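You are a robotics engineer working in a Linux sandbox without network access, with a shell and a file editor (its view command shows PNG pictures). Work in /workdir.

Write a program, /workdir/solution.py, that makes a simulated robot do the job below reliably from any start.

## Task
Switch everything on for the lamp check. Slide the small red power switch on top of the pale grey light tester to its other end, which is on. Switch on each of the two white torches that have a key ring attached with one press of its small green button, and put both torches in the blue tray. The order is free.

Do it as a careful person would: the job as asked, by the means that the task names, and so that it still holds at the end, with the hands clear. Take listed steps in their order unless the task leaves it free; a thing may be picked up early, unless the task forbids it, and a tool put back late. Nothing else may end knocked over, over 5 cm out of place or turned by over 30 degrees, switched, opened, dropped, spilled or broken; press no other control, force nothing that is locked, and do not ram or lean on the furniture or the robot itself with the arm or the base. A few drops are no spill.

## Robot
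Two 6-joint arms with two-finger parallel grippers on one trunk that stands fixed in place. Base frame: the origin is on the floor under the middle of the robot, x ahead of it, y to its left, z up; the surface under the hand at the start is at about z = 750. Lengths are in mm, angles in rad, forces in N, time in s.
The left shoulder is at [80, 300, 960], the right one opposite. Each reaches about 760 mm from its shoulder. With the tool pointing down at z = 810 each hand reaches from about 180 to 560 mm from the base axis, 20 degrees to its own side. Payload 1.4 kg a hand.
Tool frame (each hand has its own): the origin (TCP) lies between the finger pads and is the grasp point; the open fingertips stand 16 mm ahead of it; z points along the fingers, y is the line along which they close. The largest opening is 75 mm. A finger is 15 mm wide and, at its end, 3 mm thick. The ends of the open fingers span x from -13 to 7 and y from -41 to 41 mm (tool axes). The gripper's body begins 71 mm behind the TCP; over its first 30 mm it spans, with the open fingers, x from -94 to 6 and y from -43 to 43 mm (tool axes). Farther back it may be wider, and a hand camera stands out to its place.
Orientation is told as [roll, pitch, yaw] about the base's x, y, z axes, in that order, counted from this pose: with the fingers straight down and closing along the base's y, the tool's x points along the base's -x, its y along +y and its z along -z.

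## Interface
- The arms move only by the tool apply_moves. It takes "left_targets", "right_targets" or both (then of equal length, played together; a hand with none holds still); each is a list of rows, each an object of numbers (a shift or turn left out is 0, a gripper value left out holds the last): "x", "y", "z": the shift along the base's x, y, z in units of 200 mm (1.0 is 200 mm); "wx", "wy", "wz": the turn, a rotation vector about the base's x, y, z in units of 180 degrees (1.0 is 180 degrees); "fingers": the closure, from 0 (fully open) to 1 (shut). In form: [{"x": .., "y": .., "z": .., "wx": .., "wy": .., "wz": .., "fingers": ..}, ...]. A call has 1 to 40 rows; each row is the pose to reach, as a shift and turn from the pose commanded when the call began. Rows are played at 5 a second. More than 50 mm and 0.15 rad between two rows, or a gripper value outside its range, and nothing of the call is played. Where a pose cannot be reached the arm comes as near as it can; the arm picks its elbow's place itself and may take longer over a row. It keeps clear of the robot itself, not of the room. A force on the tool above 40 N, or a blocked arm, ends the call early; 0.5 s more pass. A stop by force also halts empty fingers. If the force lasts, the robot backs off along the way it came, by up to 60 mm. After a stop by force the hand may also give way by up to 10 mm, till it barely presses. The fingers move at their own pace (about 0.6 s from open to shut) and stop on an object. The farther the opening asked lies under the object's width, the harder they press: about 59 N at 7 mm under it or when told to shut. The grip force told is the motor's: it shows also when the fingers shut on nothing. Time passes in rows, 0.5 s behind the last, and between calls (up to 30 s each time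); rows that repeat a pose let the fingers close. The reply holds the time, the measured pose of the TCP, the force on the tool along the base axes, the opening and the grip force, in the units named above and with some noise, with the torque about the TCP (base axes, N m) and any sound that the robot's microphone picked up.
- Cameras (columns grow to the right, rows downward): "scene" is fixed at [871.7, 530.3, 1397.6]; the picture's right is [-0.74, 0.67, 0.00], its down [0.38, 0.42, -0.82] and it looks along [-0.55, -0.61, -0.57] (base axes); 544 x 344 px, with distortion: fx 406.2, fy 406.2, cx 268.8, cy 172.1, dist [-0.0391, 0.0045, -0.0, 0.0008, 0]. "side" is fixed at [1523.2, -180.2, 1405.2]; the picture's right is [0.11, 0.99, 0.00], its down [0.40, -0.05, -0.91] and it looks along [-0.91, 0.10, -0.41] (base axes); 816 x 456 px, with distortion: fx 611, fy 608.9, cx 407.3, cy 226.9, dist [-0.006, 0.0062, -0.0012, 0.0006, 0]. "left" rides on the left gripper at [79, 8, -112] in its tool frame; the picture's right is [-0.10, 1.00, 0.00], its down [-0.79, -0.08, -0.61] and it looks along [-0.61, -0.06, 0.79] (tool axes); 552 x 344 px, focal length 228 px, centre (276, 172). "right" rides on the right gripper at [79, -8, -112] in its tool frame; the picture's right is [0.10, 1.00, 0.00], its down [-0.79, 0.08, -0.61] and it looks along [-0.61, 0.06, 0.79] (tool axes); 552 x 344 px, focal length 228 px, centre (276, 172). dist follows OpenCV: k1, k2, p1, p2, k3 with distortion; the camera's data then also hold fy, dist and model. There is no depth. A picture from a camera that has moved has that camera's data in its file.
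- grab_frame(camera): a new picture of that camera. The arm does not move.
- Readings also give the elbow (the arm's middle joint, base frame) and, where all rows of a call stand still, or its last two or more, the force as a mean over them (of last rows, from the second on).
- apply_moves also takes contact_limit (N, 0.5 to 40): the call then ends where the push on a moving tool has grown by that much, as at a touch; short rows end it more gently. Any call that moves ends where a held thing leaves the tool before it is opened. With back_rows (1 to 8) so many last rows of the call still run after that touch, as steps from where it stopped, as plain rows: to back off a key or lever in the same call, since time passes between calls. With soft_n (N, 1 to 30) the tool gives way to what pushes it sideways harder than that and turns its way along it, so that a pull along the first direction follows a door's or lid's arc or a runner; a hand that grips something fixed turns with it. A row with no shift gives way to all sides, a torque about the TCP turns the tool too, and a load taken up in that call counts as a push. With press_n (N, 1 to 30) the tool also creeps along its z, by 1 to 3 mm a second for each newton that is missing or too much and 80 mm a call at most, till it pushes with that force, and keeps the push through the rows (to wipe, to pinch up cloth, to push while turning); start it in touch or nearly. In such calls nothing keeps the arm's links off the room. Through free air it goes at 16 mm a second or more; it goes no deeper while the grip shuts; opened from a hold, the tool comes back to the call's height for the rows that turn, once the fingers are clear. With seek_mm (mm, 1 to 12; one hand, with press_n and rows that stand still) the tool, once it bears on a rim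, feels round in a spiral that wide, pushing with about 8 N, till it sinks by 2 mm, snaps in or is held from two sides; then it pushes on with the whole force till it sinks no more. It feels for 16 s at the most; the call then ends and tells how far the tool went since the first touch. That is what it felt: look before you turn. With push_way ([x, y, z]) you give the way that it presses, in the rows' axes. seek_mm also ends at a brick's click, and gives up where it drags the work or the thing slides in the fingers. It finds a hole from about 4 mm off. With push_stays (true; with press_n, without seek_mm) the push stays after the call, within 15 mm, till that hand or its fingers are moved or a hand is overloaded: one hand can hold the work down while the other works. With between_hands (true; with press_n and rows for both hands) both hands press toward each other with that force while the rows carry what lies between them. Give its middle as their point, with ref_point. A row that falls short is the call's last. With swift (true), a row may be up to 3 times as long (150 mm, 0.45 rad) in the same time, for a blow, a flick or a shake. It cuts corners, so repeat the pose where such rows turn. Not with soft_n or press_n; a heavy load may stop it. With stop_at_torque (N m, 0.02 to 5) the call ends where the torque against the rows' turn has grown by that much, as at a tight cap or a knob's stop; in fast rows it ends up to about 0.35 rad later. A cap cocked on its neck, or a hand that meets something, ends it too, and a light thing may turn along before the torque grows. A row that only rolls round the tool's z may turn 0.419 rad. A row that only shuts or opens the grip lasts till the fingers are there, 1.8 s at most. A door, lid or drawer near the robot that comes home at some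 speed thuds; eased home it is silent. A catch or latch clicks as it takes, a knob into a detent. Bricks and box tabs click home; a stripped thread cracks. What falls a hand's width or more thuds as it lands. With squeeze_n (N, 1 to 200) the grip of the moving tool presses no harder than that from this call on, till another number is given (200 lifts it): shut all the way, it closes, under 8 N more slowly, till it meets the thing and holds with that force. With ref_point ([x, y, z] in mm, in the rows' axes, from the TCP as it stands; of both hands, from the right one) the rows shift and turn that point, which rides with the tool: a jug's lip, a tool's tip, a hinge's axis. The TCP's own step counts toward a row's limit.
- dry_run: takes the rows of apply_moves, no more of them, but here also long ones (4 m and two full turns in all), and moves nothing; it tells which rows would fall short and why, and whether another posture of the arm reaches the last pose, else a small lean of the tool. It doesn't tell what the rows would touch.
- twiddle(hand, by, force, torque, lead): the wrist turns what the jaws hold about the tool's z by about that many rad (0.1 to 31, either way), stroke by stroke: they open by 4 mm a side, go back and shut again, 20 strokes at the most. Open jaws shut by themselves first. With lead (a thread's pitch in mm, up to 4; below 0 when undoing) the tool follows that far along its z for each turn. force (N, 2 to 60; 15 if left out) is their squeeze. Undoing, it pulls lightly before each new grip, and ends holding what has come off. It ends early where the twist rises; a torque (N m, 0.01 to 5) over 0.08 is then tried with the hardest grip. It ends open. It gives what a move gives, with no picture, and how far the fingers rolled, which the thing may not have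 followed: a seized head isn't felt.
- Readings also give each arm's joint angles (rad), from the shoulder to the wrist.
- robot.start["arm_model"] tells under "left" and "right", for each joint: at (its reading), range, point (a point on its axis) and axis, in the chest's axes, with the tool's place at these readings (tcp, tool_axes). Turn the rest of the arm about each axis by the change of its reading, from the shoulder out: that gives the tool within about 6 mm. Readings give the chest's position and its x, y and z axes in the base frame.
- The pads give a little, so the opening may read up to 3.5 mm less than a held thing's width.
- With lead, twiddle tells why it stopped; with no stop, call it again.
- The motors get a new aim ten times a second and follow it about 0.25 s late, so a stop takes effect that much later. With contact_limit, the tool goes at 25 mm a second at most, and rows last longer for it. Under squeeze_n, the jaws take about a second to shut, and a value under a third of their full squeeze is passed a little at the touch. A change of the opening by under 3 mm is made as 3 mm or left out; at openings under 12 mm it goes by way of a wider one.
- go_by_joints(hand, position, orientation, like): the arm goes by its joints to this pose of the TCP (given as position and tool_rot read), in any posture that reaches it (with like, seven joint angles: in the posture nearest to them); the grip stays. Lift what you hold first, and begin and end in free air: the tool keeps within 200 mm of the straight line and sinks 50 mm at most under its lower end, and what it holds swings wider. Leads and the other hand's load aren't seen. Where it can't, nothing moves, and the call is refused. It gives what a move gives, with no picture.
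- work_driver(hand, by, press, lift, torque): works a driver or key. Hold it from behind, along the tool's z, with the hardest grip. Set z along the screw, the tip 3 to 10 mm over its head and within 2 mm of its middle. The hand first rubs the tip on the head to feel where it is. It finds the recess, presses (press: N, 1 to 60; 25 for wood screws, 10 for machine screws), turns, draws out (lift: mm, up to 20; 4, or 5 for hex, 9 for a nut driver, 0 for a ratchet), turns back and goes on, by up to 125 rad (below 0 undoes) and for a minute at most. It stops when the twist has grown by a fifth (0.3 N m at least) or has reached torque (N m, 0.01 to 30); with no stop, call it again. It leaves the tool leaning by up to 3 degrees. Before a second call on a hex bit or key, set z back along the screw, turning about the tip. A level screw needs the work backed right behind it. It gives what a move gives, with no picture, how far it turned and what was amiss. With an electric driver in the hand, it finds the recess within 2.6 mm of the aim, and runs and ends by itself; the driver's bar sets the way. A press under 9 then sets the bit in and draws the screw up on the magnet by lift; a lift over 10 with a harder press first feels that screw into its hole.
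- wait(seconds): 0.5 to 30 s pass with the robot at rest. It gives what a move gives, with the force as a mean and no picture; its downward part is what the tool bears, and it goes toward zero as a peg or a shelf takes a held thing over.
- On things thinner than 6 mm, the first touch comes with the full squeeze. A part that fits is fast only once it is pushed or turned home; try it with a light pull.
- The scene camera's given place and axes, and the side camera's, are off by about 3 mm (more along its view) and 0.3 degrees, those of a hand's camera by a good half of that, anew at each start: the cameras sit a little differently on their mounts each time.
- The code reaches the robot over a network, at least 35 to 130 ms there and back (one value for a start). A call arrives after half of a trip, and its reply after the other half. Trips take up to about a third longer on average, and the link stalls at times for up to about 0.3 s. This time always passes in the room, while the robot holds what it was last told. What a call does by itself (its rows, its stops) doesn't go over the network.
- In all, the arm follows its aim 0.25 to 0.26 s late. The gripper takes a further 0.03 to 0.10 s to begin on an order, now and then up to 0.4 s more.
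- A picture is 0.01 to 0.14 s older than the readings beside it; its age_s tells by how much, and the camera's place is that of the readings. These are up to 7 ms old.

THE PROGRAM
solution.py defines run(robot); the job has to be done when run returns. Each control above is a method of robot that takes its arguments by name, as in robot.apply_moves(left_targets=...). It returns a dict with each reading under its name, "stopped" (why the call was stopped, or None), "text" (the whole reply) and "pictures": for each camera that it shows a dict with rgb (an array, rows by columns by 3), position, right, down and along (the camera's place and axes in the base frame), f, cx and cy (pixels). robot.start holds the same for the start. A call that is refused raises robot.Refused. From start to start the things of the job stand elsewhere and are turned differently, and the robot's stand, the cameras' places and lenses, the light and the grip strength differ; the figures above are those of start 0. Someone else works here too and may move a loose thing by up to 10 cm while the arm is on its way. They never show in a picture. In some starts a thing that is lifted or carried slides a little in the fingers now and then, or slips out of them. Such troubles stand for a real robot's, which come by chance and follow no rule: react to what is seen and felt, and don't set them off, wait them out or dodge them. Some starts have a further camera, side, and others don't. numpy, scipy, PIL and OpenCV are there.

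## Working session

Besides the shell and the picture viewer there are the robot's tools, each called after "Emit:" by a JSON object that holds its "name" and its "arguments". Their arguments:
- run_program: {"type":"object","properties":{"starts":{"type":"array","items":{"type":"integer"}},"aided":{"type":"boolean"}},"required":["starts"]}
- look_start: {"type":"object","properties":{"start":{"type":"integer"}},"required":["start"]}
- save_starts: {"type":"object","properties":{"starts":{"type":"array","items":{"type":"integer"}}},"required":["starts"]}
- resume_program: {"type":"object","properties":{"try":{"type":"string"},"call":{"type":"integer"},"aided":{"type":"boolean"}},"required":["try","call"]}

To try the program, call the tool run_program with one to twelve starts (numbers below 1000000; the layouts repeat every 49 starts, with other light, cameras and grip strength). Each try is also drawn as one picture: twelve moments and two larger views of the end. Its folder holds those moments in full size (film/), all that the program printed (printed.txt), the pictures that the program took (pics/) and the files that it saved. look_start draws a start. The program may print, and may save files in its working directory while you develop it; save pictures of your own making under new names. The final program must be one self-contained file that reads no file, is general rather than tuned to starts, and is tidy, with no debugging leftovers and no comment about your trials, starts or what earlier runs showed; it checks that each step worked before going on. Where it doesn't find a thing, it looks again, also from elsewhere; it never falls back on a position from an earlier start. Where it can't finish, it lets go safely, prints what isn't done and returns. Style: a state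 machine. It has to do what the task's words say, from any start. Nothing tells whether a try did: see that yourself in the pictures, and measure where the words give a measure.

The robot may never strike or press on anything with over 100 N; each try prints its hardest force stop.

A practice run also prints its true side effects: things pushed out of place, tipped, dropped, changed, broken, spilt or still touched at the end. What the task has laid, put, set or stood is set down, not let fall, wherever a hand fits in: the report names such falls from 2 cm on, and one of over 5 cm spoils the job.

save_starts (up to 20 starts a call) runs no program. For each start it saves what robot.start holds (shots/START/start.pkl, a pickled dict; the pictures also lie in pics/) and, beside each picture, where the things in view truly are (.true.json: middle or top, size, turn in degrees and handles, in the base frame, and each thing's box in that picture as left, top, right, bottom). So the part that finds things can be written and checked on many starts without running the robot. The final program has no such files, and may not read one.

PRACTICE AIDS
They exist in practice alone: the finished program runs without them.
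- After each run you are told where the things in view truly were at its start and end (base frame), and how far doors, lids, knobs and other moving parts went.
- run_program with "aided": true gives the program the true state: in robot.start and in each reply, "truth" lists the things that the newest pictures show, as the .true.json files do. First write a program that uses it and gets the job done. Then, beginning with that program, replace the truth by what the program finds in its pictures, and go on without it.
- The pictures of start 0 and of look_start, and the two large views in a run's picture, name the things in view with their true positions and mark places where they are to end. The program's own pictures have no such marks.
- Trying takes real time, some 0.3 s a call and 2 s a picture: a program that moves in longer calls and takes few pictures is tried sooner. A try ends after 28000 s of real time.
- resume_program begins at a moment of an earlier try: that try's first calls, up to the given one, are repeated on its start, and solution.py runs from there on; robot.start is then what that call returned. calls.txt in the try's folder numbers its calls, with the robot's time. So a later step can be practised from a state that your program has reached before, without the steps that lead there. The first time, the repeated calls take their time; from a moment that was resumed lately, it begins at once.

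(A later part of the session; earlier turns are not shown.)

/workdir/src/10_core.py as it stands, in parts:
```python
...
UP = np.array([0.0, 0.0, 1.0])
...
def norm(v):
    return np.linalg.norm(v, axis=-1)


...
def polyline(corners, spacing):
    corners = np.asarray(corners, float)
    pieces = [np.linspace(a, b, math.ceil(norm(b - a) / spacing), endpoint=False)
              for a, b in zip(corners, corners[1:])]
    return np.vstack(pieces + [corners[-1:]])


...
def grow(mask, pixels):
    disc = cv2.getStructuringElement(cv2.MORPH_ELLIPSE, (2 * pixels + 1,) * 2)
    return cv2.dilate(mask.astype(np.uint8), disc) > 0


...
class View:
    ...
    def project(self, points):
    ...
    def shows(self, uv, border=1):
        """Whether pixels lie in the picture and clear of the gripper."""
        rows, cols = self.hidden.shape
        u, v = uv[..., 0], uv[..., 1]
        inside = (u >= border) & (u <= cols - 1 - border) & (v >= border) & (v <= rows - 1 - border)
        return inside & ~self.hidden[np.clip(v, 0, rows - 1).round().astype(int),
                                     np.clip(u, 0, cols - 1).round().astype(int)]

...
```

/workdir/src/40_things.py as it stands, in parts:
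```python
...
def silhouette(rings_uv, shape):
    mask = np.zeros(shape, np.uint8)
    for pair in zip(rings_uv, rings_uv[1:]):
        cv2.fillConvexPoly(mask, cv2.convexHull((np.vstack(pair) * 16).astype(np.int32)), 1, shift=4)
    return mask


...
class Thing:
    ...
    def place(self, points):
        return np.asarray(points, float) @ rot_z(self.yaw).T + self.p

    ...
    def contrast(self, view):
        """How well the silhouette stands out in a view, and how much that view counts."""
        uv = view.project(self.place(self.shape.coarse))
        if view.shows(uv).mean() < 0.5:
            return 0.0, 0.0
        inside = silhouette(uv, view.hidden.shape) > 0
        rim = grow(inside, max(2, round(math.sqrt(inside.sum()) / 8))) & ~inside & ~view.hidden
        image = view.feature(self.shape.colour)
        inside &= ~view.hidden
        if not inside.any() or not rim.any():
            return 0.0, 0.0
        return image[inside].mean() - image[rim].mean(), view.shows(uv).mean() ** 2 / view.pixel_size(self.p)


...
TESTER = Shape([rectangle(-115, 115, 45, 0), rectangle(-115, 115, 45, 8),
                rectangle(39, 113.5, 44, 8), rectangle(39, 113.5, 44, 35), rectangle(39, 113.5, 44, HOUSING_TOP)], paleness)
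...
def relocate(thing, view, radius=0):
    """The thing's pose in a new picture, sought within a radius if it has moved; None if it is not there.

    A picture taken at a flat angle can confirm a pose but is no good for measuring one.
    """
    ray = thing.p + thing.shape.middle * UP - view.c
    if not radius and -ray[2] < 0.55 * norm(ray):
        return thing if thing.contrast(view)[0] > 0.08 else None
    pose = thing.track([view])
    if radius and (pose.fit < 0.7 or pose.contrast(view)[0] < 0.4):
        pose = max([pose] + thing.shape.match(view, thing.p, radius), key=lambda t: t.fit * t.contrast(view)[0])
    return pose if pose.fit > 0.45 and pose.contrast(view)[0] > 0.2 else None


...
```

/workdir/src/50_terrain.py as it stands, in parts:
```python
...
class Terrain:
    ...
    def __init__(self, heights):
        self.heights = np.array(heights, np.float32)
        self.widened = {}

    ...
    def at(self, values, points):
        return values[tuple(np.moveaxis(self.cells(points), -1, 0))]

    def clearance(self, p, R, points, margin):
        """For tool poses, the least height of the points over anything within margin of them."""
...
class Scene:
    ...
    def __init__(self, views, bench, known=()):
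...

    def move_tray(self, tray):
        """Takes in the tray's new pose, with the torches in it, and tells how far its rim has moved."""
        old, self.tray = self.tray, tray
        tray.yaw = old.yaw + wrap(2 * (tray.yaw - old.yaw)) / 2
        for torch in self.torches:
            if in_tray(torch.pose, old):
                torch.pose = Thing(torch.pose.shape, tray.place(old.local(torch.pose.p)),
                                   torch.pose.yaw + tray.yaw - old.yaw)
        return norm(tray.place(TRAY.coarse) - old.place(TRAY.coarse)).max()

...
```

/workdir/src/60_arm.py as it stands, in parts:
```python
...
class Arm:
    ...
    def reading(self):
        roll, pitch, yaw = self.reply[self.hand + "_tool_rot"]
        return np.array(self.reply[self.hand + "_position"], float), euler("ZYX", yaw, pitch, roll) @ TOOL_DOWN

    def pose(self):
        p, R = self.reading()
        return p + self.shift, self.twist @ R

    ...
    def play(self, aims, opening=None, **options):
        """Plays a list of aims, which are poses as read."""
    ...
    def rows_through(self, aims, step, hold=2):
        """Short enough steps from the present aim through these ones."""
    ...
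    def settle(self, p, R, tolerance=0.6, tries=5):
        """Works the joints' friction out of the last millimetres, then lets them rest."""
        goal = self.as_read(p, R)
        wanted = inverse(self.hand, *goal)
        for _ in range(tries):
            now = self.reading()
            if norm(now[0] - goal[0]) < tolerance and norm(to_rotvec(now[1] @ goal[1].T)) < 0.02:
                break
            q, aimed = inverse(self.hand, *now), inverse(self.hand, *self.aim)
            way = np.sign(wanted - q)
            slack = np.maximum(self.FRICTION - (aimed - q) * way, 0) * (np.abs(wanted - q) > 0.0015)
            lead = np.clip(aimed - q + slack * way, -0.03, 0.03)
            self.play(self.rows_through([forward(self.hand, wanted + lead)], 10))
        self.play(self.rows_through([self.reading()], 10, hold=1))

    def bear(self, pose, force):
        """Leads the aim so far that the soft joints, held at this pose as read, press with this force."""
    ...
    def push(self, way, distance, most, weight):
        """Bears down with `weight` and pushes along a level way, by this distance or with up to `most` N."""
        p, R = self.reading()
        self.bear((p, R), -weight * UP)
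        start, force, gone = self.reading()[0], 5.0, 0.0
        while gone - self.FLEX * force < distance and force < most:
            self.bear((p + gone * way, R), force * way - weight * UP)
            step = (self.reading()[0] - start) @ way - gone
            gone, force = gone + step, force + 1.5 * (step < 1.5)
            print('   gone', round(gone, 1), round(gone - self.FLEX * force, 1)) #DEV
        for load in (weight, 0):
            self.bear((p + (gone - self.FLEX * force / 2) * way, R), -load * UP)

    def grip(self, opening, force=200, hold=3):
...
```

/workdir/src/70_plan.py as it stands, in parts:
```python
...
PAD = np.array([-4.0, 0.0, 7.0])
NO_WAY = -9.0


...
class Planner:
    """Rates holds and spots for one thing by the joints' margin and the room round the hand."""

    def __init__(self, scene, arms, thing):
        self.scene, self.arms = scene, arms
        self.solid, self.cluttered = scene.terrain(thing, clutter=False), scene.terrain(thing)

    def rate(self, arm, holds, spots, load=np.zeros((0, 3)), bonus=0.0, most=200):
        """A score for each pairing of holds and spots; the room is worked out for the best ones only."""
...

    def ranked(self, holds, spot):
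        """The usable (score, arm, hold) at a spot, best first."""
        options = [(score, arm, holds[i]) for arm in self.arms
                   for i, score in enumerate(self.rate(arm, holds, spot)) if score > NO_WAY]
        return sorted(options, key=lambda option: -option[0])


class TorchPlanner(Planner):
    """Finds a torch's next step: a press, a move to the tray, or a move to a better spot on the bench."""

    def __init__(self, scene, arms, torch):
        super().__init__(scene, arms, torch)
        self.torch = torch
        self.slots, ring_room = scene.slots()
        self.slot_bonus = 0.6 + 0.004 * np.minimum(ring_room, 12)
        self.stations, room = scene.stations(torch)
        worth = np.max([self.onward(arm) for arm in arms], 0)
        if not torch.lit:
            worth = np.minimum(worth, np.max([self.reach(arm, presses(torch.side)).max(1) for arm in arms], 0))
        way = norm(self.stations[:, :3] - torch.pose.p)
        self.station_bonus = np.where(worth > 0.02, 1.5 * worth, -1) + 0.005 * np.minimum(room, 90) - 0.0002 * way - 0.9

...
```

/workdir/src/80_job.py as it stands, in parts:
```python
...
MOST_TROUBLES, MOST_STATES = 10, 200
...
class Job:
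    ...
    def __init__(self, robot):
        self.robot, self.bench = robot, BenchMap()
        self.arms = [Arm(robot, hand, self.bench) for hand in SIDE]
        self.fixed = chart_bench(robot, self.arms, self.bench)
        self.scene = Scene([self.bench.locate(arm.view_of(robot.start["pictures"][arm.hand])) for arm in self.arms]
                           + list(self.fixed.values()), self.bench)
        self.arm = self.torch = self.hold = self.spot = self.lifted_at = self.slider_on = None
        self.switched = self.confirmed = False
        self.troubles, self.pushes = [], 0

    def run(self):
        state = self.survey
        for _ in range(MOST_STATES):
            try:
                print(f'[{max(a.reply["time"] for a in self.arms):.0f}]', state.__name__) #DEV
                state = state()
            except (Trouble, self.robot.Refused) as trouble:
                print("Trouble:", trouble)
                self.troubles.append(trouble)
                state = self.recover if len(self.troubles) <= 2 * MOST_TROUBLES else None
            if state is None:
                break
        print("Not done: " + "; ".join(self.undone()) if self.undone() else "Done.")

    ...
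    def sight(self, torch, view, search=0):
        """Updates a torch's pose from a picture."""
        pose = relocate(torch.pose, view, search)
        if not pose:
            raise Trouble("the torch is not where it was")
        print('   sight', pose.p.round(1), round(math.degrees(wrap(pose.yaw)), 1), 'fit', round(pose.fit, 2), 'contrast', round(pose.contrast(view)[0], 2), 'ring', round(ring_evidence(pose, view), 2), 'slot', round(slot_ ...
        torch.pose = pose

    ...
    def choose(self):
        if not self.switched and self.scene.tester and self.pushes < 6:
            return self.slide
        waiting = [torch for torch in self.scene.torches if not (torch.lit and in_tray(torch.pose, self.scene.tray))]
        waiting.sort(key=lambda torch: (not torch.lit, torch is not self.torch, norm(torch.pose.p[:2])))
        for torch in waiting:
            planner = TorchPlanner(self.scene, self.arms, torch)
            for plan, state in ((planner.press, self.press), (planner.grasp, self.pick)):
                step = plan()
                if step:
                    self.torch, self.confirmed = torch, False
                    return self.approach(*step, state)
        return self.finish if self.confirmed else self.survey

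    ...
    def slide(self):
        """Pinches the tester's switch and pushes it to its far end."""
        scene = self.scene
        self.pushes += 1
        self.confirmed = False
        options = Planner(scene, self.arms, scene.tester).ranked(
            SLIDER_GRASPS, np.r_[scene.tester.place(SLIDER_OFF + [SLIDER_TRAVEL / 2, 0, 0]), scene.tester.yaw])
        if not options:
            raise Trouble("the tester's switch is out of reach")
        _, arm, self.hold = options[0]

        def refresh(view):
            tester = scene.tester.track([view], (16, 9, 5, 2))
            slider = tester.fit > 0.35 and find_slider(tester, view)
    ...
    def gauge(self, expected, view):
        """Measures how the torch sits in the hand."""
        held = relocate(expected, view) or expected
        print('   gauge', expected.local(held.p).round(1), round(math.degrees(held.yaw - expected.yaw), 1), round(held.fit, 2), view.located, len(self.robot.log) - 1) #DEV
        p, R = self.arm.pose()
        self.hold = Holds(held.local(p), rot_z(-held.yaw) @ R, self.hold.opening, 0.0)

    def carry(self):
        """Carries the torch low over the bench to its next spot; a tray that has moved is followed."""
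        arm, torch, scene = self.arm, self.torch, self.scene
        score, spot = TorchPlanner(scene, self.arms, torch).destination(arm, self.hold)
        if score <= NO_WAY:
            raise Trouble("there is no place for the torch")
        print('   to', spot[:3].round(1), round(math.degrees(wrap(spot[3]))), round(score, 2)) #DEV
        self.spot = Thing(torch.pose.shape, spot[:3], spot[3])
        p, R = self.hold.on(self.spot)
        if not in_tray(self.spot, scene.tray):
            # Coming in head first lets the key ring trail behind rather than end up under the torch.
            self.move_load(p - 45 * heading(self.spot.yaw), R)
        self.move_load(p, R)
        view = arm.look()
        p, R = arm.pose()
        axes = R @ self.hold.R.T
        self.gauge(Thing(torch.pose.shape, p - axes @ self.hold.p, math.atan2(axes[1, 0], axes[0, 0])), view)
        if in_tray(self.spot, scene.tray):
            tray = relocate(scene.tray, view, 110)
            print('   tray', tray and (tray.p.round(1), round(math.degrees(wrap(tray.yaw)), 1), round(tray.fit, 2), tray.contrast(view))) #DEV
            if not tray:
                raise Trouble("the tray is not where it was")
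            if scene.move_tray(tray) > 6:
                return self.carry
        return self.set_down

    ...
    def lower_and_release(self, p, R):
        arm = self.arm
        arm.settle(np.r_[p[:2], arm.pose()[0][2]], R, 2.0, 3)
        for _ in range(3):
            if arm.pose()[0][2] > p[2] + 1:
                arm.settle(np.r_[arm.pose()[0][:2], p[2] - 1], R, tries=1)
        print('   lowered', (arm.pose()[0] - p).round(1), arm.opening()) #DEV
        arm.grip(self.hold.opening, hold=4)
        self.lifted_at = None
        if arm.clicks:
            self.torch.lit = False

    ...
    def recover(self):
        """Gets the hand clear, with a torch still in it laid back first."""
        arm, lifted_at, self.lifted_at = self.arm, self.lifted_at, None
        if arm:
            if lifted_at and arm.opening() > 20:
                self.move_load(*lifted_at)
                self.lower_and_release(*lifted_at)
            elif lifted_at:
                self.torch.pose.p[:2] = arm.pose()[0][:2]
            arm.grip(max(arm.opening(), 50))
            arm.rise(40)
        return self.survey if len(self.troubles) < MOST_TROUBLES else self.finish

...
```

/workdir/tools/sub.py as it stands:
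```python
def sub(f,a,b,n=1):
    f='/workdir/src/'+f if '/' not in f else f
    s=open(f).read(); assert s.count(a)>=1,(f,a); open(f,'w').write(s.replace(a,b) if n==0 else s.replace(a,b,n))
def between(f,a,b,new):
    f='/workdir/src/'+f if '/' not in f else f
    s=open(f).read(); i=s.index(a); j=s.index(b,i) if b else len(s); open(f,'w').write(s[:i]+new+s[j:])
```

```bash
cd /workdir; python - <<'E'
import sys; sys.path.insert(0,'tools')
from sub import *
sub('40_things.py','''        if view.shows(uv).mean() < 0.5:
            return 0.0, 0.0''','''        if view.shows(uv).mean() < 0.3:
            return 0.0, 0.0''')
sub('40_things.py','''    A picture taken at a flat angle can confirm a pose but is no good for measuring one.
    """
    ray = thing.p + thing.shape.middle * UP - view.c
    if not radius and -ray[2] < 0.55 * norm(ray):
        return thing if thing.contrast(view)[0] > 0.08 else None
''','''    A picture taken at a flat angle, or with the thing partly hidden, can only confirm a pose.
    """
    ray = thing.p + thing.shape.middle * UP - view.c
    shown = view.shows(view.project(thing.place(thing.shape.coarse))).mean()
    if not radius and (-ray[2] < 0.55 * norm(ray) or shown < 0.7):
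        return thing if shown < 0.5 or thing.contrast(view)[0] > 0.08 else None
''')
sub('50_terrain.py','''    def move_tray(''','''    def masked(self, view):
        """The view without the pixels that the tester's housing covers."""
        view = copy.copy(view)
        housing = self.tester.place(TESTER.rings[2:]) if self.tester else np.zeros((0, 0, 3))
        ahead = housing[(housing - view.c) @ view.R[:, 2] > 15]
        if len(ahead) > 2:
            view.hidden = view.hidden | grow(silhouette([view.project(ahead)] * 2, view.hidden.shape), 2)
        return view

    def move_tray(''')
sub('80_job.py','pose = relocate(torch.pose, view, search)','pose = relocate(torch.pose, self.scene.masked(view), search)')
sub('80_job.py','held = relocate(expected, view) or expected','held = relocate(expected, self.scene.masked(view)) or expected')
between('70_plan.py','    def ranked(','class TorchPlanner','''    def ranked(self, holds, spot):
        """The usable (score, arm, hold) at a spot, best first. A blocked view and a past failure count against one."""
        p, R = holds.at(spot)
        blind = self.solid.clearance(p, R, LINE_OF_SIGHT, 6) < 0
        options = []
        for arm in self.arms:
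            scores = self.rate(arm, holds, spot)
            failures = sum((R * axes).sum((1, 2)) > 2.75 for hand, axes in self.failed if hand is arm)
            options += [(score, arm, holds[i]) for i, score in enumerate(scores - 0.4 * blind - 0.15 * failures)
                        if scores[i] > NO_WAY]
        return sorted(options, key=lambda option: -option[0])


''')
sub('70_plan.py','''    def __init__(self, scene, arms, thing):
        self.scene, self.arms = scene, arms
''','''    def __init__(self, scene, arms, failed, thing):
        self.scene, self.arms, self.failed = scene, arms, failed
''')
sub('70_plan.py','''    def __init__(self, scene, arms, torch):
        super().__init__(scene, arms, torch)''','''    def __init__(self, scene, arms, failed, torch):
        super().__init__(scene, arms, failed, torch)''')
sub('70_plan.py','NO_WAY = -9.0\n','LINE_OF_SIGHT = polyline([[79, 0, -112], [25, 0, -15]], 6)\nNO_WAY = -9.0\n')
sub('80_job.py','TorchPlanner(self.scene, self.arms, torch)','TorchPlanner(self.scene, self.arms, self.failed, torch)')
sub('80_job.py','TorchPlanner(scene, self.arms, torch)','TorchPlanner(scene, self.arms, self.failed, torch)')
sub('80_job.py','Planner(scene, self.arms, scene.tester)','Planner(scene, self.arms, self.failed, scene.tester)')
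sub('80_job.py','self.troubles, self.pushes = [], 0','self.failed, self.troubles, self.pushes = [], 0, 0')
sub('80_job.py','''                self.troubles.append(trouble)
                state = self.recover if len(self.troubles) <= 2 * MOST_TROUBLES else None''','''                self.troubles += 1
                state = self.recover if self.troubles <= 2 * MOST_TROUBLES else None''')
sub('80_job.py','len(self.troubles) < MOST_TROUBLES','self.troubles < MOST_TROUBLES')
sub('80_job.py','''        if arm:
            if lifted_at and''','''        if arm:
            self.failed.append((arm, lifted_at[1] if lifted_at else arm.pose()[1]))
            if lifted_at and''')
sub('80_job.py','''        for _ in range(3):
            if arm.pose()[0][2] > p[2] + 1:
                arm.settle(np.r_[arm.pose()[0][:2], p[2] - 1], R, tries=1)
''','''        arm.settle(p - UP, R, tries=1)
        for _ in range(2):
            if arm.pose()[0][2] > p[2] + 1:
                arm.settle(np.r_[arm.pose()[0][:2], p[2] - 1], R, tries=1)
''')
sub('60_arm.py','''        for load in (weight, 0):
            self.bear((p + (gone - self.FLEX * force / 2) * way, R), -load * UP)
''','''        for load in (4 * way - weight / 2 * UP, 2.5 * way):
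            self.bear((p + (gone - self.FLEX * force / 2) * way, R), load)
        self.rest()
''')
sub('60_arm.py','''        self.play(self.rows_through([self.reading()], 10, hold=1))

    def bear''','''        self.rest()

    def rest(self):
        self.play(self.rows_through([self.reading()], 8, hold=1))

    def bear''')
E
./mk.sh
```

```text
(no output)
```

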